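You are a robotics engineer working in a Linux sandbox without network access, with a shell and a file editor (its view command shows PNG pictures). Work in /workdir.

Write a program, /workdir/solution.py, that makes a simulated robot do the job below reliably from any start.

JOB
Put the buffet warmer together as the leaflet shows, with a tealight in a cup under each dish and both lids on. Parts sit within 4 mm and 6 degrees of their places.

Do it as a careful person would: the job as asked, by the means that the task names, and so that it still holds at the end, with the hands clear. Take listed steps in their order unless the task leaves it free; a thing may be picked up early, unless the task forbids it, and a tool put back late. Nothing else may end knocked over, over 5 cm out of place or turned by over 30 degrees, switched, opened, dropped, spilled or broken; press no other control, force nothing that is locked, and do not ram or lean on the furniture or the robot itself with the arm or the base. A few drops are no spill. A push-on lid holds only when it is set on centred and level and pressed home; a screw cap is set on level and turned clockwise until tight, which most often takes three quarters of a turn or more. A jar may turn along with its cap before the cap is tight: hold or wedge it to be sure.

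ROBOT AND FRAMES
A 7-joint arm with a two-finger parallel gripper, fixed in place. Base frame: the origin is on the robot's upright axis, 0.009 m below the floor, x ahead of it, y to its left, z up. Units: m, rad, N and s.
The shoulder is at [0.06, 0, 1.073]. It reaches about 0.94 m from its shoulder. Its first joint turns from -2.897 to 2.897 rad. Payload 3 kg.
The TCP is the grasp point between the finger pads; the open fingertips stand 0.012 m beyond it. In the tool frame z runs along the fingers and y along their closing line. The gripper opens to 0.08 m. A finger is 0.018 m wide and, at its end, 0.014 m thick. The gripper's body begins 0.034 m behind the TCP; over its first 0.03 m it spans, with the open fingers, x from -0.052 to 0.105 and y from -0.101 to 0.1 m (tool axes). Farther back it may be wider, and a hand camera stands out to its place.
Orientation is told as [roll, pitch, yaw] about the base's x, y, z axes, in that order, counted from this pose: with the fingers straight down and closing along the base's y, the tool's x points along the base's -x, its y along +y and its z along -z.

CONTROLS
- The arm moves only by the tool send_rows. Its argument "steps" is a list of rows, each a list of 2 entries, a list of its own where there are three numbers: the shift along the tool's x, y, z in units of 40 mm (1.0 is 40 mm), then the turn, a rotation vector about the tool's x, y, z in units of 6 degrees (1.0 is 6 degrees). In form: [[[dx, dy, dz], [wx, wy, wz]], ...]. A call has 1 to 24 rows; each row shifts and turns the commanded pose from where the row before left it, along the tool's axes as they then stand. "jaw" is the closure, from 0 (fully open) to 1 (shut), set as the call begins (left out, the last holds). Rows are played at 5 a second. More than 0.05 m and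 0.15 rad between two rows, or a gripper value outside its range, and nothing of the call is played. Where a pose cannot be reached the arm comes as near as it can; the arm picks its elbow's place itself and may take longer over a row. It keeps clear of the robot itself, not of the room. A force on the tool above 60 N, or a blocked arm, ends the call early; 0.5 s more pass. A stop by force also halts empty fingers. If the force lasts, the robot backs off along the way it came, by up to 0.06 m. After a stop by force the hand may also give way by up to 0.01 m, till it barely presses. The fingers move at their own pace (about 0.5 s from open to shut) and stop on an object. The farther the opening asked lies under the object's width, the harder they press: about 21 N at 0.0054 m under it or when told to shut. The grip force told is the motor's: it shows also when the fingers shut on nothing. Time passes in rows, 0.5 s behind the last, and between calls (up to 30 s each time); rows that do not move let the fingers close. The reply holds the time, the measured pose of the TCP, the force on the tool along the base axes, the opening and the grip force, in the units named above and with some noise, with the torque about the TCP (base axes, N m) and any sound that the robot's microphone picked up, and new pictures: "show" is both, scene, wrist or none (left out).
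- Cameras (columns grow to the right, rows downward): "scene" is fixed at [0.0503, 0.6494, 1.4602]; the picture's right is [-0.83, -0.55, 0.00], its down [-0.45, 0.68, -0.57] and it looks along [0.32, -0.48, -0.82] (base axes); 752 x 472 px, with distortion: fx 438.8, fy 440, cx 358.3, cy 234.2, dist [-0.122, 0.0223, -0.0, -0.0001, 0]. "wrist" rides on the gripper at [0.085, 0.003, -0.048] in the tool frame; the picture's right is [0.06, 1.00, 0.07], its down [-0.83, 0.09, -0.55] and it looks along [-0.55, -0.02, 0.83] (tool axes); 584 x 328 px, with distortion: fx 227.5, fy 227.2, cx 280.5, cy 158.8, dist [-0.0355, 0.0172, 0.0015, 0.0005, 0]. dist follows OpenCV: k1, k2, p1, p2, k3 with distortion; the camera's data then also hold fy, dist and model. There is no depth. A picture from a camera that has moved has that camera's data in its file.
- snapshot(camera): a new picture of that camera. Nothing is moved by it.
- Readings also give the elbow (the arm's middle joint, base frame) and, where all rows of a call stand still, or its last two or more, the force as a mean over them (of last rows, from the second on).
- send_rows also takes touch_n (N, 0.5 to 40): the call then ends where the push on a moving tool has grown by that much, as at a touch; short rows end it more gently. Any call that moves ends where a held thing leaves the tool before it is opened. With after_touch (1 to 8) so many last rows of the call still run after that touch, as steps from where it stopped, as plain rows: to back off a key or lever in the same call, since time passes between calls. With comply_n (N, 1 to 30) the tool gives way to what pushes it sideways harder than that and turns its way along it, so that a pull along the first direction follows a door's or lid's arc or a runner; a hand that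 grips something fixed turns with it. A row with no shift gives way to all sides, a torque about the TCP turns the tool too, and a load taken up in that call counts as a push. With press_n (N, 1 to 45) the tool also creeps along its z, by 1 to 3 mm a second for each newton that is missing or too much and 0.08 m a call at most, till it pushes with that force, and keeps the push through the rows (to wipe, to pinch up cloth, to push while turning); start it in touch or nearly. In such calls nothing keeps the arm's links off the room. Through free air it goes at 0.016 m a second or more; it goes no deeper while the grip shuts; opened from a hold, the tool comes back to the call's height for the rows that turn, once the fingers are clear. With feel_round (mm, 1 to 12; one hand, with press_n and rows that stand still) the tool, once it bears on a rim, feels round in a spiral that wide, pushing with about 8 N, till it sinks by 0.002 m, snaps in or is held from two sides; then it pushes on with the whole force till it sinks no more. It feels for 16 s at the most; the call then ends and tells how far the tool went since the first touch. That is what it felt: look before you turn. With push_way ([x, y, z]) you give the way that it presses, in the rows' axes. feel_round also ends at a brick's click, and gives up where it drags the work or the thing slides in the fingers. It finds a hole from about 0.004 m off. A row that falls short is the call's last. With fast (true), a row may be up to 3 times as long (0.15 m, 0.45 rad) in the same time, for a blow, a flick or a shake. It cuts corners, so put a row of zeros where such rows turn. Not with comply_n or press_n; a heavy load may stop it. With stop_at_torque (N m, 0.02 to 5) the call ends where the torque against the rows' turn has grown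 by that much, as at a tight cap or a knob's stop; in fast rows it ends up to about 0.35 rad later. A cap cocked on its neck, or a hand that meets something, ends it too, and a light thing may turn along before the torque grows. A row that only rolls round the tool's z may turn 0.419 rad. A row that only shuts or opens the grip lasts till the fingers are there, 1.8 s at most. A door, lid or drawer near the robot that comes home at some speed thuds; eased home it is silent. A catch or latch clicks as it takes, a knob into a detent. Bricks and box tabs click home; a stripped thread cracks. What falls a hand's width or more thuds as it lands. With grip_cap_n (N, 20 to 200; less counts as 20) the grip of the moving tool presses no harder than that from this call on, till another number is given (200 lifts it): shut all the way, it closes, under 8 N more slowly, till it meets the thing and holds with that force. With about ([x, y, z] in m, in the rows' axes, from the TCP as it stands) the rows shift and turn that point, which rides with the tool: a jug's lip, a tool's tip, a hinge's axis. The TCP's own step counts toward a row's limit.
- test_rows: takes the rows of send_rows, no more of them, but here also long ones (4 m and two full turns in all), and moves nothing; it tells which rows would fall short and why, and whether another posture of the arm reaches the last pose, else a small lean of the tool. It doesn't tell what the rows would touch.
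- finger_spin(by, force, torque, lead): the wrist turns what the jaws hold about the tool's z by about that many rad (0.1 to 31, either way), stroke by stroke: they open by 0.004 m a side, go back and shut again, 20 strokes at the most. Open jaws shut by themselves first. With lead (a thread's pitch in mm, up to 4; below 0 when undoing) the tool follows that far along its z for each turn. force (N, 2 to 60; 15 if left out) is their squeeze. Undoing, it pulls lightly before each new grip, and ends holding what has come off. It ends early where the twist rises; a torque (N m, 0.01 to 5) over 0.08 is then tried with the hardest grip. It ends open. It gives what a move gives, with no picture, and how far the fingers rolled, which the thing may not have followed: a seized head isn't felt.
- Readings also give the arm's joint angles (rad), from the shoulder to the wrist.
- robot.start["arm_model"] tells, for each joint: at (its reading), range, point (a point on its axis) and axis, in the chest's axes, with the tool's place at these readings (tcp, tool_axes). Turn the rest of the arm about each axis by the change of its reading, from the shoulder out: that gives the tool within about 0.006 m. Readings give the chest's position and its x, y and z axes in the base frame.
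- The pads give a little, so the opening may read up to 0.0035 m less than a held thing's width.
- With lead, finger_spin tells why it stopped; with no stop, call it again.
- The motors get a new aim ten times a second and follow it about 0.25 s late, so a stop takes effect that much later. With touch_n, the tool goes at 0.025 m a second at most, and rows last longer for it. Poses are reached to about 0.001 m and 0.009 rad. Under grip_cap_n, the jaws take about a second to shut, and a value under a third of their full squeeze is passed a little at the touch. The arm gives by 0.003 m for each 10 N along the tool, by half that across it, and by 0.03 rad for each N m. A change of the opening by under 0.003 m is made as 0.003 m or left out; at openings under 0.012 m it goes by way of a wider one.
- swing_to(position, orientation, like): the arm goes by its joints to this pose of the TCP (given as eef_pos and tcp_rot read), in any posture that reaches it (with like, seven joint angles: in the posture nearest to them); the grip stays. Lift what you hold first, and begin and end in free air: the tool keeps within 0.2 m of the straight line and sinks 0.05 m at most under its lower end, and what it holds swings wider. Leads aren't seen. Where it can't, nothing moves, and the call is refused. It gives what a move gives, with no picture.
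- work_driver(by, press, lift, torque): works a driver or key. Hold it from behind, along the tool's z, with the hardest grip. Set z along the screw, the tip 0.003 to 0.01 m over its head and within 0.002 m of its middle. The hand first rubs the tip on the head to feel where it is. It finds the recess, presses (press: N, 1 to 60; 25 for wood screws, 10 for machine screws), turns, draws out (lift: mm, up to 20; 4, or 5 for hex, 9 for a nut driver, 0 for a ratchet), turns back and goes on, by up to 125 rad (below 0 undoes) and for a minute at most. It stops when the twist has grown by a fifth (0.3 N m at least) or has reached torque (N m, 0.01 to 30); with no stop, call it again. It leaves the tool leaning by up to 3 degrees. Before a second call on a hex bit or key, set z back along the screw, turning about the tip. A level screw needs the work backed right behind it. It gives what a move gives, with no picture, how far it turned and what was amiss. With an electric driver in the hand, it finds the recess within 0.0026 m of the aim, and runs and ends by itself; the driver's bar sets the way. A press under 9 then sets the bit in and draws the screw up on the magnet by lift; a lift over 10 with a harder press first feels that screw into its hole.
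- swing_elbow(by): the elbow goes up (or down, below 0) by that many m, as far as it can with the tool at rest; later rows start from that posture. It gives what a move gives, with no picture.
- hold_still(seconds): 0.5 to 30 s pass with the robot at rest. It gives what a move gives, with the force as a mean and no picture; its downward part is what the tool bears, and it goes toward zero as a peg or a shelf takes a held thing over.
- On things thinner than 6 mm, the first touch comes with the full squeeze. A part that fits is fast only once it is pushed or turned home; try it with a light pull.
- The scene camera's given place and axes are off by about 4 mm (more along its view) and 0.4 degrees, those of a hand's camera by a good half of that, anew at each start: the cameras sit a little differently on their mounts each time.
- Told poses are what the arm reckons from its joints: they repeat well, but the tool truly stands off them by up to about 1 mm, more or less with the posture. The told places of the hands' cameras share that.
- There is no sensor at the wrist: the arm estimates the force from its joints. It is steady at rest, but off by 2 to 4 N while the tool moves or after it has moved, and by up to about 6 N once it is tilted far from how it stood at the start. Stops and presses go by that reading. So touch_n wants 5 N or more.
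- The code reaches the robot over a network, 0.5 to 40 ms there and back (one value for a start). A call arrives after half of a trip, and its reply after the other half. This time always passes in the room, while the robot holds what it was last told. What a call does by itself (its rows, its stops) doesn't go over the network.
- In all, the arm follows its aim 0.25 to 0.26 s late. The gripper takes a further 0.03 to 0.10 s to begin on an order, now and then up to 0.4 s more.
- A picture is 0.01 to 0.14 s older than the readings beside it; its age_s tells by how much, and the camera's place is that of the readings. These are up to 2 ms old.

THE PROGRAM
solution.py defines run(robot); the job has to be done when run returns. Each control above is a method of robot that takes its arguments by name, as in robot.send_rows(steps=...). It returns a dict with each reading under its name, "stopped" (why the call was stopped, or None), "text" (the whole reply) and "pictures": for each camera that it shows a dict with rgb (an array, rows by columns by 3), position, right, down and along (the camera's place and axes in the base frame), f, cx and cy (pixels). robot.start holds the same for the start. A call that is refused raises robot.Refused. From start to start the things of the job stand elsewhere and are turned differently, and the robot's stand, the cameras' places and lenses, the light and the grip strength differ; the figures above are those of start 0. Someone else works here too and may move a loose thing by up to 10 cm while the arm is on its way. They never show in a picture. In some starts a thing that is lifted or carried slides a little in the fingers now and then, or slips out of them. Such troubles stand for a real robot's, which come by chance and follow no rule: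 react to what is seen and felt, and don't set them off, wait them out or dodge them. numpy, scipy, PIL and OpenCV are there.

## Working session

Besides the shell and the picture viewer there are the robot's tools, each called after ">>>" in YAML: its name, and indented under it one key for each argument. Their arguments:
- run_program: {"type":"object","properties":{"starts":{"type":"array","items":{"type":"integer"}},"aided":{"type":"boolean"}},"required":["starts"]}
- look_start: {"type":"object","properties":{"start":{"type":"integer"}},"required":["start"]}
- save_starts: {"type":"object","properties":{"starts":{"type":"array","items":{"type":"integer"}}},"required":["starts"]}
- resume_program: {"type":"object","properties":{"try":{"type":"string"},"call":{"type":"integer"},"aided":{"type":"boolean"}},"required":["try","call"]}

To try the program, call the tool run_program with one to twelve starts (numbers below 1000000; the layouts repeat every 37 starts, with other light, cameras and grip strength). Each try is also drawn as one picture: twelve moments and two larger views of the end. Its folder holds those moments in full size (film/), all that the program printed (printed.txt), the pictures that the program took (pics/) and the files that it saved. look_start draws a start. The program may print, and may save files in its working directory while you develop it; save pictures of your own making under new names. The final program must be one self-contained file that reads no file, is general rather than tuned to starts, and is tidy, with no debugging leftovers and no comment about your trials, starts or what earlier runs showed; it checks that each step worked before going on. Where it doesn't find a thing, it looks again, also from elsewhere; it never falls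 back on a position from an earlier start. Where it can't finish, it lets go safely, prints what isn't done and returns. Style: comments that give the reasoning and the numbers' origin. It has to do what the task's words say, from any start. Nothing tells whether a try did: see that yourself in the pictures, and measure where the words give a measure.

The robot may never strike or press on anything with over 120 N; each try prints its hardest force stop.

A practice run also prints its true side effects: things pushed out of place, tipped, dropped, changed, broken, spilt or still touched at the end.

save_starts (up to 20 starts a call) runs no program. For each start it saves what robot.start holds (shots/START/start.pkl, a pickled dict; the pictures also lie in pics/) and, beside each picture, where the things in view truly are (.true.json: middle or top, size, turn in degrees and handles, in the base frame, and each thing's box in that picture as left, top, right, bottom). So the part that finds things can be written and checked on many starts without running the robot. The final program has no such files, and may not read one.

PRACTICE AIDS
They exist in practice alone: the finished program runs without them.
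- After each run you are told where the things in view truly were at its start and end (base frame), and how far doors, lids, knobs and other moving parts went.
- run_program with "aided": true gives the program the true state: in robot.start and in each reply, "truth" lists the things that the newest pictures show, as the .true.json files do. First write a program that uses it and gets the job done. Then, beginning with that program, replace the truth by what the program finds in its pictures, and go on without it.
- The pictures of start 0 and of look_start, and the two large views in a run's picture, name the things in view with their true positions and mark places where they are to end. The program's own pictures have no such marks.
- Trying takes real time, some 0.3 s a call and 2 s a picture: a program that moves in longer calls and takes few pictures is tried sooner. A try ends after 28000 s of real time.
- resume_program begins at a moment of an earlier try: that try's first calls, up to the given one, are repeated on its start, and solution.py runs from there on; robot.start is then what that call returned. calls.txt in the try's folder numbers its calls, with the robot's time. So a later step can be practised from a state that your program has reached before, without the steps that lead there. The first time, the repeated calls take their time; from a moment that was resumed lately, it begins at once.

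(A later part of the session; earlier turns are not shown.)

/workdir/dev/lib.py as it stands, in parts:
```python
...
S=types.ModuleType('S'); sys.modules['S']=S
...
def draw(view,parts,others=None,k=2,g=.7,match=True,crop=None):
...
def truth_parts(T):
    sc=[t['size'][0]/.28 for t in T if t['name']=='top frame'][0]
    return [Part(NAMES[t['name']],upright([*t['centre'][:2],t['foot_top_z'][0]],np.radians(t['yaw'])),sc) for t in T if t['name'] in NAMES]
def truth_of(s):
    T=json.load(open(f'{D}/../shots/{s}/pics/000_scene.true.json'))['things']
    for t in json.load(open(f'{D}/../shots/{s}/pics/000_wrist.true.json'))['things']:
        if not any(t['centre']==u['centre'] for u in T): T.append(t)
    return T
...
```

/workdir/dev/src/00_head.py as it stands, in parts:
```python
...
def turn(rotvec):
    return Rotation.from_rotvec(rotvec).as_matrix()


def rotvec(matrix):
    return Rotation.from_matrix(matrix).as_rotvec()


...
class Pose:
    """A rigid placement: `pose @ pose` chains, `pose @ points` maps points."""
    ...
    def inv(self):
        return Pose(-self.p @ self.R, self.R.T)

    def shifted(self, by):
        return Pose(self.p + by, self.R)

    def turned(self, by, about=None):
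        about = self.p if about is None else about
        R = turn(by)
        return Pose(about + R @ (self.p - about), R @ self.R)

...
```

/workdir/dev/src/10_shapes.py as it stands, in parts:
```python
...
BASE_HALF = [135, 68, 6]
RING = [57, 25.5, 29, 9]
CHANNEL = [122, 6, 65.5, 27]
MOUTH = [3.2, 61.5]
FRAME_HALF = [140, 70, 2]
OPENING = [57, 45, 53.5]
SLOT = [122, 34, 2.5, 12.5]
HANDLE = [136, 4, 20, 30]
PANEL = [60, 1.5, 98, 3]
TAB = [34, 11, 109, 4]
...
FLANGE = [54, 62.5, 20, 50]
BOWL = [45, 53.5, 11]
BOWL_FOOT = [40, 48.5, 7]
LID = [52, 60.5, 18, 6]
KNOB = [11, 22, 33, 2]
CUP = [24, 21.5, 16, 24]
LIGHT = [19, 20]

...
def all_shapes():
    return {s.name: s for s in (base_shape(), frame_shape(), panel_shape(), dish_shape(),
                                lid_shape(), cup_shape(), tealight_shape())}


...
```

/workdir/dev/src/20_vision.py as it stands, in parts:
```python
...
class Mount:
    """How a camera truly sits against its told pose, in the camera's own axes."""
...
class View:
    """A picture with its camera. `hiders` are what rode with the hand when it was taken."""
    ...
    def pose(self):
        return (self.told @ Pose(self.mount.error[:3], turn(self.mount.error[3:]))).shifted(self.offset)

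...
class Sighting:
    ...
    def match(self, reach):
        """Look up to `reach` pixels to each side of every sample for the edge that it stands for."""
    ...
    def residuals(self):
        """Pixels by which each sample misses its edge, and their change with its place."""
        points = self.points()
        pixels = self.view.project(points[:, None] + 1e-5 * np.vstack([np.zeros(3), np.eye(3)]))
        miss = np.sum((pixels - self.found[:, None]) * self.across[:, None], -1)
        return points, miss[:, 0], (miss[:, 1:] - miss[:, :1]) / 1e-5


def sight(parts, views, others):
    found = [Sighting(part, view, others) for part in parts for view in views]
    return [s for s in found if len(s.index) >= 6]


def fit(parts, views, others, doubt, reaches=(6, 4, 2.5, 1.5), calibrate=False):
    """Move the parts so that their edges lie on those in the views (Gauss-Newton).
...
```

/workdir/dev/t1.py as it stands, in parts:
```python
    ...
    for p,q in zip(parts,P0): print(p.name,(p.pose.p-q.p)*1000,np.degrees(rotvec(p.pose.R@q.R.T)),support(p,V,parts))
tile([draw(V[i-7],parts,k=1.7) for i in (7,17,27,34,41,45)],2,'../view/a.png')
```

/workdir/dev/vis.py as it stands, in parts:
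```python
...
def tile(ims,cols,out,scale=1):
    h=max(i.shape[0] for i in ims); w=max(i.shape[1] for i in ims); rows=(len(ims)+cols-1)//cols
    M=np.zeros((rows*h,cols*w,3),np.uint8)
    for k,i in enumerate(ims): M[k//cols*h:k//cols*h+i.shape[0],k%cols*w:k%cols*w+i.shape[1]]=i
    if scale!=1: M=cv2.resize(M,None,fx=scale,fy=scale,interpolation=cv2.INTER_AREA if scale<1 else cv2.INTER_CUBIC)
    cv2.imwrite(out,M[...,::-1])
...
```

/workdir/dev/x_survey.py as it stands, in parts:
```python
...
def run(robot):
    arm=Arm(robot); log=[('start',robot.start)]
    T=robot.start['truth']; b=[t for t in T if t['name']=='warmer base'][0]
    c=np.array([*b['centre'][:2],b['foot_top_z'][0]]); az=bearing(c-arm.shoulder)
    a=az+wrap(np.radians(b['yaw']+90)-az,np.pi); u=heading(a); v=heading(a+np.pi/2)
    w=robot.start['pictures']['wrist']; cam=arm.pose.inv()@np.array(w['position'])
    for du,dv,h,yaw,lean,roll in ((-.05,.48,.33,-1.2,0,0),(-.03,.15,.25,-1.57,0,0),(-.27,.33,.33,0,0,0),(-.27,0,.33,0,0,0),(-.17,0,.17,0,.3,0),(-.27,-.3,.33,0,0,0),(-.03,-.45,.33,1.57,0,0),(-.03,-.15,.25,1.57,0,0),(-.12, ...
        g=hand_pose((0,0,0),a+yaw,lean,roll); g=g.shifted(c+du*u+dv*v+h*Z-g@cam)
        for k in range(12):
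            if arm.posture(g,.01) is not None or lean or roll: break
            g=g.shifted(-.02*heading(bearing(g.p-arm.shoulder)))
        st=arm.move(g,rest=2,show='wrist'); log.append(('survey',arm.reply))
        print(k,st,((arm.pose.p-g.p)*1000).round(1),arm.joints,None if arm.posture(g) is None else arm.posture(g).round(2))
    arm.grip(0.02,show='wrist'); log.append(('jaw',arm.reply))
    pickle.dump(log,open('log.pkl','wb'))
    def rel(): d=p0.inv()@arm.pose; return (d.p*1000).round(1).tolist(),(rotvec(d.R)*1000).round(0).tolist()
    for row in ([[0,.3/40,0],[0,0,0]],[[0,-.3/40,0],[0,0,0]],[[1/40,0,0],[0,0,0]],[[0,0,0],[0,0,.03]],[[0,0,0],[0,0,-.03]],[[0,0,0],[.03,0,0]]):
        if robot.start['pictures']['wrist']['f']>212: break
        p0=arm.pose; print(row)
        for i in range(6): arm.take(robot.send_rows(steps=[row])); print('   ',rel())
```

>>> run_program:
  starts: [0,3,4,7,8,10]
  aided: true

```text
start 0: the program ran to its end; ended at 30 s after 11 calls; force stops 0; side effects: none; picture: runs/006_start0/film.png
truly, at the start (base frame, m): warmer base middle [0.691, 0.434, 0.763], turned -55.0 degrees; top frame middle [0.548, 0.332, 0.764], turned -49.0 degrees; side panel middle [0.82, 0.205, 0.811], turned 123.0 degrees; burner cup middle [0.689, 0.145, 0.765], turned -16.0 degrees; tealight middle [0.762, 0.184, 0.769], turned -140.0 degrees; small steel dish middle [0.407, 0.769, 0.782], turned 46.0 degrees; small steel lid middle [0.326, 0.633, 0.773], turned 140.0 degrees; side panel middle [0.835, 0.227, 0.811], turned 122.0 degrees; burner cup middle [0.727, 0.095, 0.765], turned -95.0 degrees; tealight middle [0.809, 0.119, 0.769], turned 62.0 degrees; small steel dish middle [0.513, 0.647, 0.782], turned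 -108.0 degrees; small steel lid middle [0.424, 0.534, 0.773], turned -12.0 degrees
truly, at the end (base frame, m): warmer base middle [0.691, 0.434, 0.763], turned -55.0 degrees; top frame middle [0.548, 0.332, 0.764], turned -49.0 degrees; side panel middle [0.82, 0.205, 0.811], turned 123.0 degrees; burner cup middle [0.689, 0.145, 0.765], turned -16.0 degrees; tealight middle [0.762, 0.184, 0.769], turned -140.0 degrees; small steel dish middle [0.407, 0.769, 0.782], turned 46.0 degrees; small steel lid middle [0.326, 0.633, 0.773], turned 140.0 degrees; side panel middle [0.835, 0.227, 0.811], turned 122.0 degrees; burner cup middle [0.727, 0.095, 0.765], turned -95.0 degrees; tealight middle [0.809, 0.119, 0.769], turned 62.0 degrees; small steel dish middle [0.513, 0.647, 0.782], turned -108.0 degrees; small steel lid middle [0.424, 0.534, 0.773], turned -12.0 degrees; buffet warmer leaflet middle [0.937, 0.584, 0.882], turned -50.0 degrees; slotted board middle [0.778, 0.178, 0.761], turned -57.0 degrees; serving board middle [0.419, 0.642, 0.753], turned -41.0 degrees
4 None [-0.7  0.4 -0.8] [ 0.93   0.801  0.295  1.002 -0.215  1.367  1.773] [1.1  0.78 0.   1.01 0.   1.35 1.69]
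0 None [ 0.8 -0.9  0.3] [ 0.576  0.716  0.157  1.332 -0.113  1.105  1.703] [0.69 0.71 0.   1.34 0.   1.1  1.65]
0 None [-0.5  1.1 -0.7] [ 0.677  0.436  0.52   1.642 -0.237  1.126  0.654] [1.12 0.38 0.   1.65 0.   1.11 0.5 ]
0 None [ 1.2  0.4 -0.1] [ 0.248  0.148  0.36   2.    -0.059  1.     0.017] [ 0.59  0.14  0.    2.    0.    1.   -0.02]
0 None [-0.1 -0.8 -0.9] [ 0.349  0.548  0.253  1.887 -0.286  0.433  0.183] [ 0.6   0.53  0.    1.89  0.01  0.42 -0.02]
0 None [ 1.4 -0.3 -0.6] [-0.087  0.38   0.241  1.67  -0.096  1.103 -0.435] [ 0.12  0.37  0.    1.68  0.    1.1  -0.49]
3 None [-0.2 -0.3 -1. ] [-0.079  0.85   0.419  0.946 -0.318  1.401 -1.915] [ 0.14  0.81  0.    0.95  0.    1.38 -2.04]
0 None [0.3 0.8 1.3] [ 0.178  0.799  0.496  1.272 -0.384  1.166 -1.48 ] [ 0.51  0.73  0.    1.29  0.    1.11 -1.67]
0 None [-0.9 -0.2 -0.6] [ 2.000e-03  4.590e-01  5.310e-01  2.014e+00 -4.360e-01  4.000e-01
 -1.365e+00] [ 0.53  0.4   0.    2.02  0.07  0.37 -1.71]
0 None [ 0.2  0.1 -0.4] [ 0.171  0.916  0.724  1.189 -0.585  1.243 -2.73 ] [ 0.62  0.78  0.    1.22  0.    1.14 -2.99]

start 3: the program ran to its end; ended at 31 s after 11 calls; force stops 0; side effects: none; picture: runs/006_start3/film.png
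truly, at the start (base frame, m): warmer base middle [0.526, 0.47, 0.754], turned -67.0 degrees; top frame middle [0.399, 0.34, 0.756], turned -57.0 degrees; side panel middle [0.678, 0.23, 0.803], turned 152.0 degrees; burner cup middle [0.516, 0.196, 0.757], turned -142.0 degrees; tealight middle [0.575, 0.224, 0.761], turned 144.0 degrees; small steel dish middle [0.233, 0.768, 0.774], turned 52.0 degrees; small steel lid middle [0.125, 0.668, 0.766], turned -169.0 degrees; side panel middle [0.706, 0.269, 0.803], turned 129.0 degrees; burner cup middle [0.641, 0.059, 0.749], turned -51.0 degrees; tealight middle [0.765, 0.16, 0.753], turned -16.0 degrees; small steel dish middle [0.35, 0.685, 0.774], turned 140.0 degrees; small steel lid middle [0.236, 0.583, 0.766], turned 144.0 degrees; slotted board middle [0.628, 0.206, 0.753], turned -51.0 degrees
truly, at the end (base frame, m): warmer base middle [0.526, 0.47, 0.754], turned -67.0 degrees; top frame middle [0.399, 0.34, 0.756], turned -57.0 degrees; side panel middle [0.678, 0.23, 0.803], turned 152.0 degrees; burner cup middle [0.516, 0.196, 0.757], turned -142.0 degrees; tealight middle [0.575, 0.224, 0.761], turned 144.0 degrees; small steel dish middle [0.233, 0.768, 0.774], turned 52.0 degrees; small steel lid middle [0.125, 0.668, 0.766], turned -169.0 degrees; side panel middle [0.706, 0.269, 0.803], turned 129.0 degrees; burner cup middle [0.641, 0.059, 0.749], turned -51.0 degrees; tealight middle [0.765, 0.16, 0.753], turned -16.0 degrees; small steel dish middle [0.35, 0.685, 0.774], turned 140.0 degrees; small steel lid middle [0.236, 0.583, 0.766], turned 144.0 degrees; buffet warmer leaflet middle [0.8, 0.58, 0.874], turned -56.0 degrees; slotted board middle [0.628, 0.206, 0.753], turned -51.0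 degrees; serving board middle [0.236, 0.676, 0.745], turned -42.0 degrees
11 None [-0.1  0.1 -0.7] [ 1.077  0.319  0.175  1.784 -0.065  1.047  2.073] None
11 None [-0.3  0.2 -1.1] [ 2.805  0.508 -1.854  2.608  0.7    0.819  1.56 ] None
0 None [ 0.7 -0.3 -0.1] [ 1.918  0.757 -0.855  1.347  0.574  1.285  0.646] [1.33 0.58 0.   1.37 0.   1.19 0.93]
0 None [0.1 0.3 2.3] [ 2.149 -0.264 -1.192  2.309 -0.304  0.953  0.749] [ 0.92 -0.09  0.    2.32  0.    0.91  0.52]
0 None [ 0.3 -0.  -0.6] [ 1.709  0.508 -0.819  2.218  0.579  0.361  0.079] [ 0.82  0.33  0.    2.24 -0.39  0.32  0.77]
0 None [-0.5 -0.4 -0.8] [ 1.389 -0.583 -1.066  2.492 -0.59   1.038  0.326] [ 0.28 -0.28  0.    2.52 -0.    0.9  -0.12]
0 None [ 0.1  0.4 -0.5] [ 2.161 -0.784 -1.693  1.892 -0.826  1.264 -1.237] [ 0.21  0.2   0.    1.95  0.    0.99 -1.76]
0 None [ 0.3  0.7 -0.2] [ 2.794 -0.84  -1.892  1.887 -0.906  1.122 -0.712] [ 0.71  0.35  0.    1.95  0.    0.84 -1.26]
0 None [ 0.2 -0.2  0.8] [ 2.627 -0.597 -1.834  2.304 -1.257  0.689 -0.293] [ 0.76  0.16  0.    2.4  -0.46  0.28 -0.79]
0 None [ -7.5 -15.6  -2.1] [ 2.854 -1.316 -1.592  1.806 -1.382  1.464 -1.651] [ 0.82  0.46  0.    1.78  0.    0.9  -2.58]

start 4: the program ran to its end; ended at 55 s after 47 calls; force stops 0; side effects: none; picture: runs/006_start4/film.png
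truly, at the start (base frame, m): warmer base middle [0.556, 0.573, 0.754], turned -49.0 degrees; top frame middle [0.428, 0.445, 0.755], turned -57.0 degrees; side panel middle [0.711, 0.361, 0.801], turned 129.0 degrees; burner cup middle [0.826, 0.278, 0.748], turned 6.0 degrees; tealight middle [0.666, 0.362, 0.76], turned 150.0 degrees; small steel dish middle [0.153, 0.737, 0.773], turned 169.0 degrees; small steel lid middle [0.263, 0.632, 0.765], turned 140.0 degrees; side panel middle [0.749, 0.392, 0.801], turned 129.0 degrees; burner cup middle [0.584, 0.305, 0.756], turned 98.0 degrees; tealight middle [0.712, 0.188, 0.752], turned 72.0 degrees; small steel dish middle [0.283, 0.815, 0.773], turned 51.0 degrees; small steel lid middle [0.384, 0.722, 0.765], turned -51.0 degrees; serving board middle [0.289, 0.73, 0.744], turned -51.0 degrees
truly, at the end (base frame, m): warmer base middle [0.556, 0.573, 0.754], turned -49.0 degrees; top frame middle [0.428, 0.445, 0.755], turned -57.0 degrees; side panel middle [0.711, 0.361, 0.801], turned 129.0 degrees; burner cup middle [0.826, 0.278, 0.748], turned 6.0 degrees; tealight middle [0.666, 0.362, 0.76], turned 150.0 degrees; small steel dish middle [0.153, 0.737, 0.773], turned 169.0 degrees; small steel lid middle [0.263, 0.632, 0.765], turned 140.0 degrees; side panel middle [0.749, 0.392, 0.801], turned 129.0 degrees; burner cup middle [0.584, 0.305, 0.756], turned 98.0 degrees; tealight middle [0.712, 0.188, 0.752], turned 72.0 degrees; small steel dish middle [0.283, 0.815, 0.773], turned 51.0 degrees; small steel lid middle [0.384, 0.722, 0.765], turned -51.0 degrees; slotted board middle [0.673, 0.33, 0.752], turned -51.0 degrees; serving board middle [0.289, 0.73, 0.744], turned -51.0 degrees
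 0.57 0.   1.39 0.   1.18 0.65]
0 None [-0.3  0.8  0.5] [ 0.763  0.14   0.14   2.035 -0.023  0.967  0.199] [0.9  0.14 0.   2.04 0.   0.97 0.18]
0 None [ 0.2 -0.6 -0.5] [ 0.834  0.543  0.033  1.904 -0.15   0.408  0.274] [ 0.87  0.54  0.    1.91 -0.12  0.4   0.25]
0 None [-0.5 -0.1  0.8] [ 0.382  0.201  0.002  1.951  0.002  0.986 -0.339] [ 0.38  0.2   0.    1.95  0.    0.99 -0.33]
0 None [ 0.5 -1.5 -0.9] [ 0.262  0.824  0.201  0.981 -0.155  1.351 -1.845] [ 0.37  0.81  0.    0.98  0.    1.35 -1.91]
0 None [-0.2  0.9  1.6] [ 0.583  0.696  0.255  1.414 -0.18   1.052 -1.415] [ 0.78  0.68  0.    1.42  0.    1.04 -1.51]
0 None [ 0.2 -0.1 -0.4] [ 0.592  0.4    0.211  2.07  -0.309  0.342 -1.246] [ 0.81  0.39  0.    2.08 -0.1   0.33 -1.39]
0 None [-0.1 -0.5 -0.3] [ 0.545  0.824  0.492  1.269 -0.389  1.145 -2.651] [ 0.88  0.76  0.    1.28 -0.    1.1  -2.84]
[[0, 0.0075, 0], [0, 0, 0]]
    ([0.0, 0.0, 0.0], [0.0, 0.0, 0.0])
    ([-0.0, 0.0, -0.1], [0.0, 0.0, 0.0])
    ([0.3, 0.9, 0.1], [0.0, 0.0, 2.0])
    ([0.4, 0.9, 0.2], [0.0, 0.0, 0.0])
    ([0.4, 0.9, 0.1], [0.0, 0.0, 0.0])
    ([0.7, 1.7, -0.0], [0.0, 0.0, 2.0])
[[0, -0.0075, 0], [0, 0, 0]]
    ([-0.1, -0.1, 0.1], [-0.0, -0.0, -2.0])
    ([-0.6, -1.1, 0.1], [-0.0, -0.0, -2.0])
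    ([-0.5, -1.0, 0.1], [-0.0, -0.0, -2.0])
    ([-0.5, -1.0, 0.1], [-0.0, -0.0, -2.0])
    ([-0.7, -1.4, 0.2], [0.0, 0.0, 0.0])
    ([-0.7, -2.0, 0.0], [-0.0, -0.0, -2.0])
[[0.025, 0, 0], [0, 0, 0]]
    ([0.8, -0.3, 0.1], [0.0, 0.0, 2.0])
    ([2.1, 0.1, -0.1], [0.0, 0.0, 0.0])
    ([2.9, -0.3, 0.3], [0.0, 0.0, 0.0])
    ([4.1, 0.1, 0.3], [0.0, 0.0, 2.0])
    ([5.2, 0.0, 0.5], [0.0, 0.0, 2.0])
    ([5.8, -0.5, 0.6], [0.0, 0.0, 0.0])
[[0, 0, 0], [0, 0, 0.03]]
    ([0.1, -0.0, -0.3], [0.0, 0.0, 0.0])
    ([0.3, 0.4, -0.2], [0.0, 0.0, 11.0])
    ([0.2, 0.4, -0.3], [0.0, 0.0, 9.0])
    ([0.3, 0.4, -0.2], [0.0, 0.0, 20.0])
    ([0.3, 0.4, -0.3], [0.0, 0.0, 20.0])
    ([0.3, 0.4, -0.3], [0.0, 0.0, 20.0])
[[0, 0, 0], [0, 0, -0.03]]
    ([-0.1, -0.1, 0.0], [0.0, 0.0, 0.0])
    ([0.0, 0.0, 0.0], [0.0, 0.0, 0.0])
    ([-0.1, -0.1, 0.0], [-0.0, 0.0, -11.0])
    ([0.0, 0.0, 0.1], [-0.0, -0.0, -9.0])
    ([0.0, 0.0, 0.0], [-0.0, -0.0, -9.0])
    ([-0.1, -0.1, 0.0], [-0.0, -0.0, -18.0])
[[0, 0, 0], [0.03, 0, 0]]
    ([0.1, 0.1, 0.1], [0.0, 0.0, 0.0])
    ([0.1, 0.1, -0.0], [0.0, 0.0, 0.0])
    ([0.3, 0.1, -0.0], [9.0, -4.0, 0.0])
    ([0.2, 0.0, 0.1], [9.0, -4.0, 0.0])
    ([-0.0, 0.0, -0.1], [12.0, 5.0, -2.0])
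    ([0.2, 0.1, -0.0], [19.0, 1.0, -2.0])

start 7: the program ran to its end; ended at 58 s after 47 calls; force stops 0; side effects: none; picture: runs/006_start7/film.png
truly, at the start (base frame, m): warmer base middle [0.617, 0.385, 0.761], turned -50.0 degrees; top frame middle [0.475, 0.269, 0.763], turned -50.0 degrees; side panel middle [0.769, 0.179, 0.807], turned -88.0 degrees; burner cup middle [0.643, 0.147, 0.764], turned 81.0 degrees; tealight middle [0.705, 0.189, 0.767], turned -43.0 degrees; small steel dish middle [0.421, 0.707, 0.78], turned 37.0 degrees; small steel lid middle [0.484, 0.577, 0.772], turned 104.0 degrees; side panel middle [0.805, 0.233, 0.807], turned 134.0 degrees; burner cup middle [0.728, 0.09, 0.764], turned 8.0 degrees; tealight middle [0.805, 0.048, 0.76], turned 160.0 degrees; small steel dish middle [0.279, 0.635, 0.78], turned -98.0 degrees; small steel lid middle [0.364, 0.497, 0.772], turned 147.0 degrees
truly, at the end (base frame, m): warmer base middle [0.617, 0.385, 0.761], turned -50.0 degrees; top frame middle [0.475, 0.269, 0.763], turned -50.0 degrees; side panel middle [0.769, 0.179, 0.807], turned -88.0 degrees; burner cup middle [0.643, 0.147, 0.764], turned 81.0 degrees; tealight middle [0.705, 0.189, 0.767], turned -43.0 degrees; small steel dish middle [0.421, 0.707, 0.78], turned 37.0 degrees; small steel lid middle [0.484, 0.577, 0.772], turned 104.0 degrees; side panel middle [0.805, 0.233, 0.807], turned 134.0 degrees; burner cup middle [0.728, 0.09, 0.764], turned 8.0 degrees; tealight middle [0.805, 0.048, 0.76], turned 160.0 degrees; small steel dish middle [0.279, 0.635, 0.78], turned -98.0 degrees; small steel lid middle [0.364, 0.497, 0.772], turned 147.0 degrees; buffet warmer leaflet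 middle [0.894, 0.514, 0.881], turned -46.0 degrees; slotted board middle [0.737, 0.153, 0.76], turned -49.0 degrees; serving board middle [0.389, 0.593, 0.752], turned -48.0 degrees
56 ] [1.19 0.07 0.   2.1  0.   0.97 0.49]
0 None [ 0.8  1.2 -0.2] [ 0.194 -0.11   0.367  2.306  0.047  0.944 -0.171] [ 0.56 -0.11  0.    2.31  0.    0.94 -0.13]
0 None [-0.1  0.5  0.4] [ 0.23   0.353  0.335  2.225 -0.225  0.293  0.037] [ 0.59  0.33  0.    2.23  0.11  0.28 -0.21]
0 None [-0.2 -1.  -0.4] [-0.199  0.234  0.271  1.888 -0.068  1.028 -0.6  ] [ 0.06  0.23  0.    1.89  0.    1.03 -0.64]
0 None [ 0.2 -0.3 -0.4] [-0.089  0.911  0.421  0.843 -0.33   1.438 -2.042] [ 0.11  0.88  0.    0.85  0.    1.42 -2.15]
0 None [-0.5 -0.2 -0.2] [ 0.037  0.522  0.534  1.747 -0.316  0.956 -1.569] [ 0.5   0.46  0.    1.75  0.    0.93 -1.76]
0 None [ 0.4 -0.9  0.2] [-0.138  0.253  0.618  2.325 -0.229  0.274 -1.621] [ 0.52  0.2   0.    2.33  0.22  0.27 -1.95]
0 None [ 0.8  0.6 -0.3] [-0.058  0.639  0.815  1.709 -0.531  1.031 -2.754] [ 0.63  0.47  0.    1.74  0.    0.93 -3.07]
[[0, 0.0075, 0], [0, 0, 0]]
    ([0.0, 0.0, 0.0], [0.0, 0.0, 0.0])
    ([0.0, 0.0, 0.0], [0.0, 0.0, 0.0])
    ([0.0, 0.0, 0.0], [0.0, 0.0, 0.0])
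    ([-0.5, 0.9, -0.3], [0.0, 0.0, 0.0])
    ([-0.5, 0.8, -0.3], [0.0, 0.0, 0.0])
    ([-0.5, 0.8, -0.3], [0.0, 0.0, 0.0])
[[0, -0.0075, 0], [0, 0, 0]]
    ([0.0, 0.0, 0.0], [0.0, 0.0, 0.0])
    ([0.0, 0.0, 0.0], [0.0, 0.0, 0.0])
    ([0.0, 0.0, 0.0], [0.0, 0.0, 0.0])
    ([0.5, -0.4, -0.1], [0.0, 0.0, 0.0])
    ([0.3, -0.4, -0.2], [0.0, 0.0, 0.0])
    ([0.6, -1.2, -0.3], [0.0, 0.0, 0.0])
[[0.025, 0, 0], [0, 0, 0]]
    ([0.6, 0.2, 0.1], [0.0, 0.0, 0.0])
    ([1.5, 0.4, 0.1], [0.0, 0.0, 0.0])
    ([2.4, 0.7, 0.1], [0.0, 0.0, 0.0])
    ([3.6, -0.0, 0.5], [0.0, 0.0, 0.0])
    ([4.6, 0.5, 0.4], [0.0, 0.0, 0.0])
    ([5.6, 0.6, 0.3], [0.0, 0.0, 0.0])
[[0, 0, 0], [0, 0, 0.03]]
    ([-0.0, -0.1, -0.0], [0.0, 0.0, 0.0])
    ([0.1, -0.1, -0.0], [0.0, 0.0, 0.0])
    ([0.0, 0.0, 0.0], [-1.0, 1.0, 9.0])
    ([-0.0, -0.1, -0.1], [-1.0, 1.0, 9.0])
    ([0.0, 0.0, 0.0], [-1.0, 1.0, 9.0])
    ([0.0, 0.0, 0.0], [-1.0, -0.0, 17.0])
[[0, 0, 0], [0, 0, -0.03]]
    ([0.0, 0.0, 0.0], [0.0, 0.0, 0.0])
    ([0.0, 0.0, 0.0], [-0.0, 0.0, -8.0])
    ([0.0, 0.0, 0.0], [-0.0, 0.0, -8.0])
    ([0.0, 0.0, 0.0], [-0.0, 0.0, -8.0])
    ([0.0, 0.0, 0.0], [1.0, 1.0, -17.0])
    ([0.0, 0.0, 0.0], [1.0, 1.0, -17.0])
[[0, 0, 0], [0.03, 0, 0]]
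    ([0.2, -0.9, -0.2], [8.0, 3.0, -0.0])
    ([0.1, -0.8, -0.1], [8.0, 3.0, -0.0])
    ([0.2, -0.7, -0.1], [8.0, 3.0, -0.0])
    ([0.2, -0.8, -0.1], [17.0, 5.0, -0.0])
    ([0.1, -0.6, -0.1], [17.0, 5.0, -0.0])
    ([0.2, -0.7, -0.1], [17.0, 5.0, -0.0])

start 8: the program ran to its end; ended at 30 s after 11 calls; force stops 0; side effects: none; picture: runs/006_start8/film.png
truly, at the start (base frame, m): warmer base middle [0.453, 0.59, 0.75], turned -33.0 degrees; top frame middle [0.331, 0.456, 0.751], turned -49.0 degrees; side panel middle [0.603, 0.409, 0.795], turned 142.0 degrees; burner cup middle [0.648, 0.22, 0.745], turned -99.0 degrees; tealight middle [0.516, 0.304, 0.756], turned -153.0 degrees; small steel dish middle [0.177, 0.805, 0.769], turned -127.0 degrees; small steel lid middle [0.283, 0.666, 0.761], turned -65.0 degrees; side panel middle [0.623, 0.457, 0.795], turned 147.0 degrees; burner cup middle [0.729, 0.333, 0.745], turned -117.0 degrees; tealight middle [0.588, 0.286, 0.756], turned -156.0 degrees; small steel dish middle [0.043, 0.723, 0.769], turned 83.0 degrees; small steel lid middle [0.146, 0.622, 0.761], turned -58.0 degrees; slotted board middle [0.568, 0.363, 0.749], turned -34.0 degrees
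truly, at the end (base frame, m): warmer base middle [0.453, 0.59, 0.75], turned -33.0 degrees; top frame middle [0.331, 0.456, 0.751], turned -49.0 degrees; side panel middle [0.603, 0.409, 0.795], turned 142.0 degrees; burner cup middle [0.648, 0.22, 0.745], turned -99.0 degrees; tealight middle [0.516, 0.304, 0.756], turned -153.0 degrees; small steel dish middle [0.177, 0.805, 0.769], turned -127.0 degrees; small steel lid middle [0.283, 0.666, 0.761], turned -65.0 degrees; side panel middle [0.623, 0.457, 0.795], turned 147.0 degrees; burner cup middle [0.729, 0.333, 0.745], turned -117.0 degrees; tealight middle [0.588, 0.286, 0.756], turned -156.0 degrees; small steel dish middle [0.043, 0.723, 0.769], turned 83.0 degrees; small steel lid middle [0.146, 0.622, 0.761], turned -58.0 degrees; buffet warmer leaflet middle [0.685, 0.743, 0.87], turned -46.0 degrees; slotted board middle [0.568, 0.363, 0.749], turned -34.0 degrees; serving board middle [0.142, 0.72, 0.742], turned -51.0 degrees
1 None [0.2 0.1 0.6] [ 1.361  0.878  0.274  0.902 -0.218  1.386  1.782] [1.5  0.86 0.   0.91 0.   1.37 1.71]
0 None [-0.5 -1.  -1.5] [ 0.934  0.55   0.154  1.658 -0.093  0.937  1.696] [ 1.07  0.55  0.    1.65 -0.    0.94  1.64]
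0 None [-0.4  0.6  0.2] [ 1.042  0.323  0.548  1.843 -0.192  1.033  0.67 ] [1.54 0.28 0.   1.85 0.   1.01 0.55]
0 None [-0.3 -0.   1.2] [ 0.641  0.016  0.346  2.203 -0.01   0.922 -0.007] [ 0.98  0.02  0.    2.2   0.    0.92 -0.01]
0 None [ 0.2 -0.6 -0.7] [ 0.759  0.457  0.211  2.08  -0.234  0.323  0.152] [ 0.99  0.45  0.    2.08  0.01  0.31 -0.02]
0 None [-1.1 -1.4  0.3] [ 0.291  0.25   0.192  1.897 -0.056  1.    -0.485] [ 0.47  0.25  0.    1.89  0.    1.   -0.52]
0 None [ 0.2  0.6 -0.6] [ 0.298  0.86   0.375  0.958 -0.286  1.368 -1.95 ] [ 0.5   0.83  0.    0.97 -0.    1.35 -2.06]
0 None [-0.9 -1.   1.1] [ 0.499  0.59   0.475  1.658 -0.311  0.969 -1.484] [ 0.9   0.54  0.    1.66  0.    0.94 -1.67]
0 None [ 0.4 -0.2  0.1] [ 0.407  0.333  0.478  2.241 -0.374  0.271 -1.391] [ 0.93  0.29  0.    2.25  0.09  0.25 -1.73]
0 None [-0.4  0.7 -0.5] [ 0.424  0.696  0.714  1.606 -0.51   1.035 -2.702] [ 1.    0.56  0.    1.63  0.    0.95 -3.  ]

start 10: the program ran to its end; ended at 31 s after 11 calls; force stops 0; side effects: none; picture: runs/006_start10/film.png
truly, at the start (base frame, m): warmer base middle [0.581, 0.347, 0.751], turned -58.0 degrees; top frame middle [0.445, 0.261, 0.753], turned -52.0 degrees; side panel middle [0.688, 0.115, 0.797], turned 143.0 degrees; burner cup middle [0.824, 0.048, 0.746], turned 18.0 degrees; tealight middle [0.579, 0.072, 0.757], turned -75.0 degrees; small steel dish middle [0.415, 0.686, 0.77], turned 14.0 degrees; small steel lid middle [0.254, 0.483, 0.762], turned -13.0 degrees; side panel middle [0.751, 0.156, 0.797], turned -28.0 degrees; burner cup middle [0.62, 0.132, 0.754], turned -51.0 degrees; tealight middle [0.683, 0.076, 0.757], turned -169.0 degrees; small steel dish middle [0.244, 0.625, 0.77],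 turned 48.0 degrees; small steel lid middle [0.413, 0.519, 0.762], turned 167.0 degrees; slotted board middle [0.681, 0.095, 0.75], turned -49.0 degrees
truly, at the end (base frame, m): warmer base middle [0.581, 0.347, 0.751], turned -58.0 degrees; top frame middle [0.445, 0.261, 0.753], turned -52.0 degrees; side panel middle [0.688, 0.115, 0.797], turned 143.0 degrees; tealight middle [0.579, 0.072, 0.757], turned -75.0 degrees; small steel dish middle [0.415, 0.686, 0.77], turned 14.0 degrees; small steel lid middle [0.254, 0.483, 0.762], turned -13.0 degrees; side panel middle [0.751, 0.156, 0.797], turned -28.0 degrees; burner cup middle [0.62, 0.132, 0.754], turned -51.0 degrees; small steel dish middle [0.244, 0.625, 0.77], turned 48.0 degrees; small steel lid middle [0.413, 0.519, 0.762], turned 167.0 degrees; buffet warmer leaflet middle [0.753, 0.545, 0.871], turned -48.0 degrees; slotted board middle [0.681, 0.095, 0.75], turned -49.0 degrees; serving board middle [0.313, 0.569, 0.743], turned -71.0 degrees
0 None [-0.3  0.3  0.7] [ 0.815  0.702  0.51   1.253 -0.339  1.269  1.965] [1.16 0.64 0.   1.26 0.   1.24 1.8 ]
0 None [ 0.4  0.2 -0.5] [ 0.349  0.328  0.36   2.012 -0.152  0.829  1.805] [0.69 0.3  0.   2.02 0.   0.82 1.7 ]
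0 None [-0.1 -0.6 -0.9] [ 0.51   0.126  0.728  2.089 -0.106  0.958  0.731] [ 1.22  0.1   0.    2.08 -0.    0.96  0.66]
0 None [-0.9 -0.8  0.3] [ 0.183 -0.269  0.403  2.482  0.133  0.915 -0.065] [ 0.59 -0.25  0.    2.48  0.    0.91  0.03]
0 None [-0.4  0.6 -0.9] [ 0.229  0.26   0.316  2.396 -0.346  0.211  0.291] None
0 None [ 0.8 -0.   1. ] [-0.251 -0.003  0.237  2.208  0.005  0.934 -0.578] [-0.01 -0.    0.    2.21  0.    0.93 -0.57]
0 None [-1.  -0.4 -0.9] [-0.25   0.506  0.358  1.524 -0.192  1.15  -1.976] [ 0.04  0.48  0.    1.53  0.    1.13 -2.09]
0 None [-0.9 -0.1 -0.2] [ 0.019  0.346  0.49   2.014 -0.215  0.827 -1.504] [ 0.49  0.31  0.    2.01 -0.    0.82 -1.64]
0 None [-0.2 -0.3  0.3] [-0.045  0.101  0.534  2.534 -0.138  0.173 -1.518] None
0 None [ 0.5  0.1 -1.1] [-0.087  0.452  0.754  1.957 -0.394  0.885 -2.684] [ 0.61  0.33  0.    1.97  0.    0.83 -2.94]
```

```bash
cd /workdir/dev; python3 - <<'E'
import re
s=open('src/10_shapes.py').read()
for a,b in (("RING = [57, 25.5, 29, 9]","RING = [57.5, 25.5, 29, 11]"),("LID = [52, 60.5, 18, 6]","LID = [52, 60.5, 18, 9.2]"),("LIGHT = [19, 20]","LIGHT = [19, 23.6]"),("HANDLE = [136, 4, 20, 30]","HANDLE = [136, 3.5, 19, 29]")):
    s=s.replace(a,b)
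open('src/10_shapes.py','w').write(s)
E
cat > dims.py <<'E'
from lib import *
import sys,time
KEYS='BASE_HALF RING CHANNEL MOUTH FRAME_HALF OPENING SLOT HANDLE PANEL TAB FLANGE BOWL BOWL_FOOT LID KNOB CUP LIGHT'.split()
for k in KEYS: setattr(S,k,[float(v) for v in getattr(S,k)])
idx=[(k,i) for k in KEYS for i in range(len(getattr(S,k)))]
runs=[]
for r in sys.argv[1:]:
    L=pickle.load(open(f'../runs/{r}/log.pkl','rb'))
    parts=truth_parts(truth_of(int(r.split('start')[1]))); m=Mount(.003,.005)
    V=[View(o['pictures']['wrist'],m) for t,o in L[1:] if 'wrist' in o['pictures'] and t!='jaw']
    runs.append((r,parts,[p.pose for p in parts],V,m,parts[0].scale)); del L
    fit(parts,V,parts,[.0005,.0005,.0005,.002,.002,.01],(8,6,4,3),True)
D0=np.array([getattr(S,k)[i] for k,i in idx]); nd=len(idx)
for it,reach in enumerate((3,3,2.5,2,2,1.5,1.5,1.5)):
    sh=S.all_shapes(); dE={n:np.zeros((len(s.edges),3,nd)) for n,s in sh.items()}
    if it in(0,4):
        for j,(k,i) in enumerate(idx):
            getattr(S,k)[i]+=.01; s2=S.all_shapes(); getattr(S,k)[i]-=.01
            for n in sh: dE[n][:,:,j]=(s2[n].edges[:,:3]-sh[n].edges[:,:3])/.01
        DE=dE
    Hd=np.eye(nd)/2**2; gd=Hd@(np.array([getattr(S,k)[i] for k,i in idx])-D0); back=[]
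    for r,parts,P0,V,m,s0 in runs:
        for p in parts: p.shape=sh[p.name]
        c=6*len(parts); n=c+7+6*len(V)
        st=np.r_[np.resize([.0007,.0007,.0005,.003,.003,.01],c),.001,m.doubt,np.resize([.0003]*3+[.0005]*3,6*len(V))]**-2.
        for v in V:
            if not hasattr(v,'t0'): v.t0=v.told; v.e=np.zeros(6)
        x=np.r_[np.ravel([np.r_[a.pose.p-b.p,rotvec(a.pose.R@b.R.T)] for a,b in zip(parts,P0)]),parts[0].scale/s0-1,m.error,np.ravel([v.e for v in V])]
        H=np.zeros((n+nd,n+nd)); H[:n,:n]=np.diag(st); g=np.r_[st*x,np.zeros(nd)]; res=[]
        for s in sight(parts,V,parts):
            s.match(reach); pts,miss,sl=s.residuals(); arm=pts-s.part.pose.p; eye=s.view.pose
            Jc=np.hstack([-sl@eye.R,-np.cross(pts-eye.p,sl)@eye.R])
            J=np.hstack([sl,np.cross(arm,sl),np.sum(sl*arm,1,keepdims=True),Jc,Jc,np.einsum('na,nad->nd',sl@s.part.pose.R*s.part.scale,DE[s.part.name][s.index])])
            w=s.sure*s.worth/(1+(miss/(.4*reach))**2)**2/1.5**2
            wh=np.r_[6*parts.index(s.part)+np.arange(6),c+np.arange(7),c+7+6*V.index(s.view)+np.arange(6),n+np.arange(nd)]
            H[np.ix_(wh,wh)]+=J.T@(J*w[:,None]); g[wh]+=J.T@(w*miss); res.append(miss[s.sure>.5])
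        A=np.linalg.solve(H[:n,:n],np.c_[H[:n,n:],g[:n]]); Hd+=H[n:,n:]-H[n:,:n]@A[:,:-1]; gd+=g[n:]-H[n:,:n]@A[:,-1]; back.append((A,np.median(abs(np.concatenate(res)))))
    d=-np.linalg.solve(Hd,gd)
    for (k,i),x in zip(idx,d): getattr(S,k)[i]+=x
    for (r,parts,P0,V,m,s0),(A,_) in zip(runs,back):
        x=-A[:,-1]-A[:,:-1]@d; c=6*len(parts)
        for p,mv in zip(parts,x[:c].reshape(-1,6)): p.pose=p.pose.turned(mv[3:]).shifted(mv[:3]); p.scale*=1+x[c]
        m.error+=x[c+1:c+7]
        for v,e in zip(V,x[c+7:].reshape(-1,6)): v.e=v.e+e; v.told=v.t0@Pose(v.e[:3],turn(v.e[3:]))
    print(it,[round(b[1],3) for b in back])
sd=np.sqrt(np.diag(np.linalg.inv(Hd)))
for k in KEYS: print(k,'=',np.round(getattr(S,k),2).tolist(),' #',np.round([s for (kk,i),s in zip(idx,sd) if kk==k],2))
for r,parts,P0,V,m,s0 in runs:
    print(r,'mount',(m.error*1000).round(2),'scale %.4f %.4f'%(s0,parts[0].scale),'view sd',(np.std([v.e for v in V],0)*1000).round(2))
    print('   ',' '.join('%s%s'%(p.name[0],((p.pose.p-q.p)*1000).round(1).tolist()) for p,q in zip(parts,P0)))
pickle.dump({r:(m.error,[(p.name,p.pose.p,p.pose.R,p.scale) for p in parts]) for r,parts,P0,V,m,s0 in runs},open('ref.pkl','wb'))
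r,parts,P0,V,m,s0=runs[0]
tile([draw(V[i-7],parts,k=1.7) for i in (14,17,27,34,41,45)],2,'../view/a.png')
r,parts,P0,V,m,s0=runs[4]
tile([draw(v,parts,k=1.15) for v in V],3,'../view/b.png')
E
time python3 dims.py 005_start9 006_start{0,3,4,7,8,10}
```

```text
0 [np.float64(0.404), np.float64(0.317), np.float64(0.403), np.float64(0.323), np.float64(0.311), np.float64(0.34), np.float64(0.37)]
1 [np.float64(0.223), np.float64(0.194), np.float64(0.318), np.float64(0.242), np.float64(0.233), np.float64(0.226), np.float64(0.266)]
2 [np.float64(0.193), np.float64(0.173), np.float64(0.307), np.float64(0.229), np.float64(0.218), np.float64(0.209), np.float64(0.233)]
3 [np.float64(0.183), np.float64(0.167), np.float64(0.296), np.float64(0.221), np.float64(0.212), np.float64(0.2), np.float64(0.218)]
4 [np.float64(0.18), np.float64(0.165), np.float64(0.292), np.float64(0.215), np.float64(0.21), np.float64(0.196), np.float64(0.214)]
5 [np.float64(0.173), np.float64(0.161), np.float64(0.281), np.float64(0.206), np.float64(0.204), np.float64(0.188), np.float64(0.209)]
6 [np.float64(0.172), np.float64(0.16), np.float64(0.277), np.float64(0.206), np.float64(0.203), np.float64(0.187), np.float64(0.21)]
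7 [np.float64(0.172), np.float64(0.16), np.float64(0.276), np.float64(0.205), np.float64(0.203), np.float64(0.187), np.float64(0.211)]
BASE_HALF = [134.52, 67.65, 6.2]  # [0.09 0.06 0.18]
RING = [57.04, 25.82, 29.11, 10.96]  # [0.04 0.03 0.03 0.13]
CHANNEL = [122.05, 5.77, 64.98, 24.77]  # [0.06 0.03 0.11 0.13]
MOUTH = [3.13, 61.07]  # [0.03 0.14]
FRAME_HALF = [140.0, 69.94, 2.07]  # [0.08 0.04 0.22]
OPENING = [57.03, 45.34, 53.85]  # [0.04 0.04 0.04]
SLOT = [122.07, 34.03, 2.71, 12.52]  # [0.07 0.1  0.04 0.1 ]
HANDLE = [136.18, 3.33, 19.36, 28.47]  # [0.08 0.06 0.07 0.25]
PANEL = [59.84, 1.57, 97.36, 1.86]  # [0.08 0.05 0.19 0.32]
TAB = [34.0, 10.77, 108.33, 3.35]  # [0.12 0.15 0.22 0.31]
FLANGE = [54.08, 62.59, 22.09, 49.09]  # [0.05 0.06 0.23 0.16]
BOWL = [44.88, 53.4, 12.99]  # [0.05 0.06 0.21]
BOWL_FOOT = [40.98, 49.03, 8.08]  # [0.18 0.22 0.71]
LID = [52.16, 60.61, 20.22, 8.43]  # [0.05 0.06 0.21 0.19]
KNOB = [11.47, 19.04, 31.98, 1.23]  # [0.08 0.52 0.45 0.51]
CUP = [23.97, 21.01, 14.89, 23.88]  # [0.04 0.04 0.15 0.09]
LIGHT = [18.74, 23.32]  # [0.04 0.14]
005_start9 mount [ 0.85  0.05  5.13 -4.14  0.35 -2.57] scale 0.9679 0.9681 view sd [0.13 0.15 0.1  0.1  0.13 0.12]
    b[-0.3, 0.2, 1.5] f[-0.4, -0.3, 0.2] p[-0.1, 0.2, -0.3] c[-0.1, 0.6, 0.2] t[0.4, -0.0, -0.0] d[-0.2, 0.0, 0.4] l[-0.6, -0.2, 0.2] p[-0.1, -0.1, -0.3] c[-0.1, 2.3, -0.7] t[-0.1, 0.1, -0.1] d[-0.7, -0.1, 0.4] l[-0.4, 0.4, 0.2]
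006_start0 mount [-0.73  0.97  3.4  -0.8   1.75  0.73] scale 0.9929 0.9924 view sd [0.11 0.1  0.12 0.09 0.11 0.12]
    b[0.5, -0.5, 1.5] f[0.5, 0.1, 0.2] p[0.0, -0.5, -0.1] c[-0.0, 0.2, -0.0] t[0.0, -0.5, -0.2] d[0.1, -0.1, -0.1] l[0.2, 0.5, -0.2] p[0.2, -0.1, -0.3] c[0.6, -0.6, -0.0] t[-0.2, -0.2, -0.1] d[0.3, -0.5, -0.2] l[0.4, 0.5, -0.2]
006_start3 mount [-0.89 -1.84 -0.22  4.32  0.54  4.52] scale 0.9964 0.9965 view sd [0.08 0.14 0.1  0.14 0.1  0.1 ]
    b[0.3, 0.1, 1.0] f[0.4, 0.4, -0.2] p[0.4, -0.1, -0.0] c[0.6, 0.3, -0.1] t[0.1, -0.3, -0.2] d[0.7, -0.2, 0.0] l[0.5, -0.3, -0.2] p[0.0, -0.3, -0.3] c[0.1, -0.2, 0.2] t[0.6, -0.2, 0.2] d[0.1, 0.5, 0.0] l[0.2, -0.0, -0.2]
006_start4 mount [ 1.28  3.28 -0.56 -2.32 -2.55  0.27] scale 0.9786 0.9786 view sd [0.13 0.17 0.09 0.14 0.17 0.05]
    b[-0.8, 0.3, 1.1] f[-1.1, 0.4, 0.2] p[-0.1, 0.5, -0.1] c[-0.0, 0.7, -0.0] t[-0.2, 0.3, -0.1] d[-0.6, 0.0, -0.0] l[-1.0, 0.2, -0.2] p[-0.2, 0.4, -0.4] c[-0.1, 0.6, -0.1] t[-0.2, 0.7, -0.1] d[-1.2, 0.6, -0.1] l[-1.4, 0.3, -0.2]
006_start7 mount [-1.36 -1.5   3.11  0.68 -0.41  3.68] scale 0.9357 0.9359 view sd [0.15 0.09 0.05 0.09 0.15 0.1 ]
    b[0.4, -0.1, 0.8] f[0.5, -0.6, -0.3] p[0.5, -0.1, -0.0] c[0.3, -0.3, 0.1] t[0.8, -0.7, 0.2] d[0.3, -0.0, -0.1] l[1.0, -0.1, -0.2] p[0.1, -0.3, -0.0] c[0.1, 0.1, 0.1] t[0.0, -0.1, -0.0] d[0.5, -0.2, -0.1] l[0.3, -0.1, -0.1]
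006_start8 mount [ 1.01  0.98  5.5  -0.4   3.19 -3.48] scale 0.9250 0.9252 view sd [0.1  0.05 0.1  0.06 0.12 0.09]
    b[0.7, -0.2, 1.0] f[0.0, 0.4, -0.2] p[-0.2, 0.2, -0.0] c[0.4, -0.1, -0.1] t[-0.2, 0.4, 0.1] d[-0.1, -0.0, -0.5] l[-0.3, 0.5, 0.9] p[-0.2, -0.3, -0.3] c[0.4, 0.3, -0.1] t[0.3, -0.2, 0.3] d[0.0, -0.4, -0.4] l[-0.0, 0.0, -0.6]
006_start10 mount [-0.67 -1.88  1.09 -0.4  -3.59  4.6 ] scale 0.9286 0.9283 view sd [0.22 0.37 0.21 0.41 0.36 0.16]
    b[-0.7, 2.0, 0.9] f[-1.1, 1.6, 0.0] p[-0.1, 1.4, -0.2] c[-0.4, 1.0, -0.0] t[-0.1, 1.3, -0.3] d[-1.2, 0.7, -0.2] l[-1.2, 1.0, 0.3] p[-0.2, 1.1, -0.3] c[-0.4, 1.7, -0.1] t[-0.1, 1.1, -0.0] d[-1.8, 0.5, 0.3] l[-0.9, 1.1, 0.2]
real	0m25.779s
user	0m36.599s
sys	0m0.282s
```

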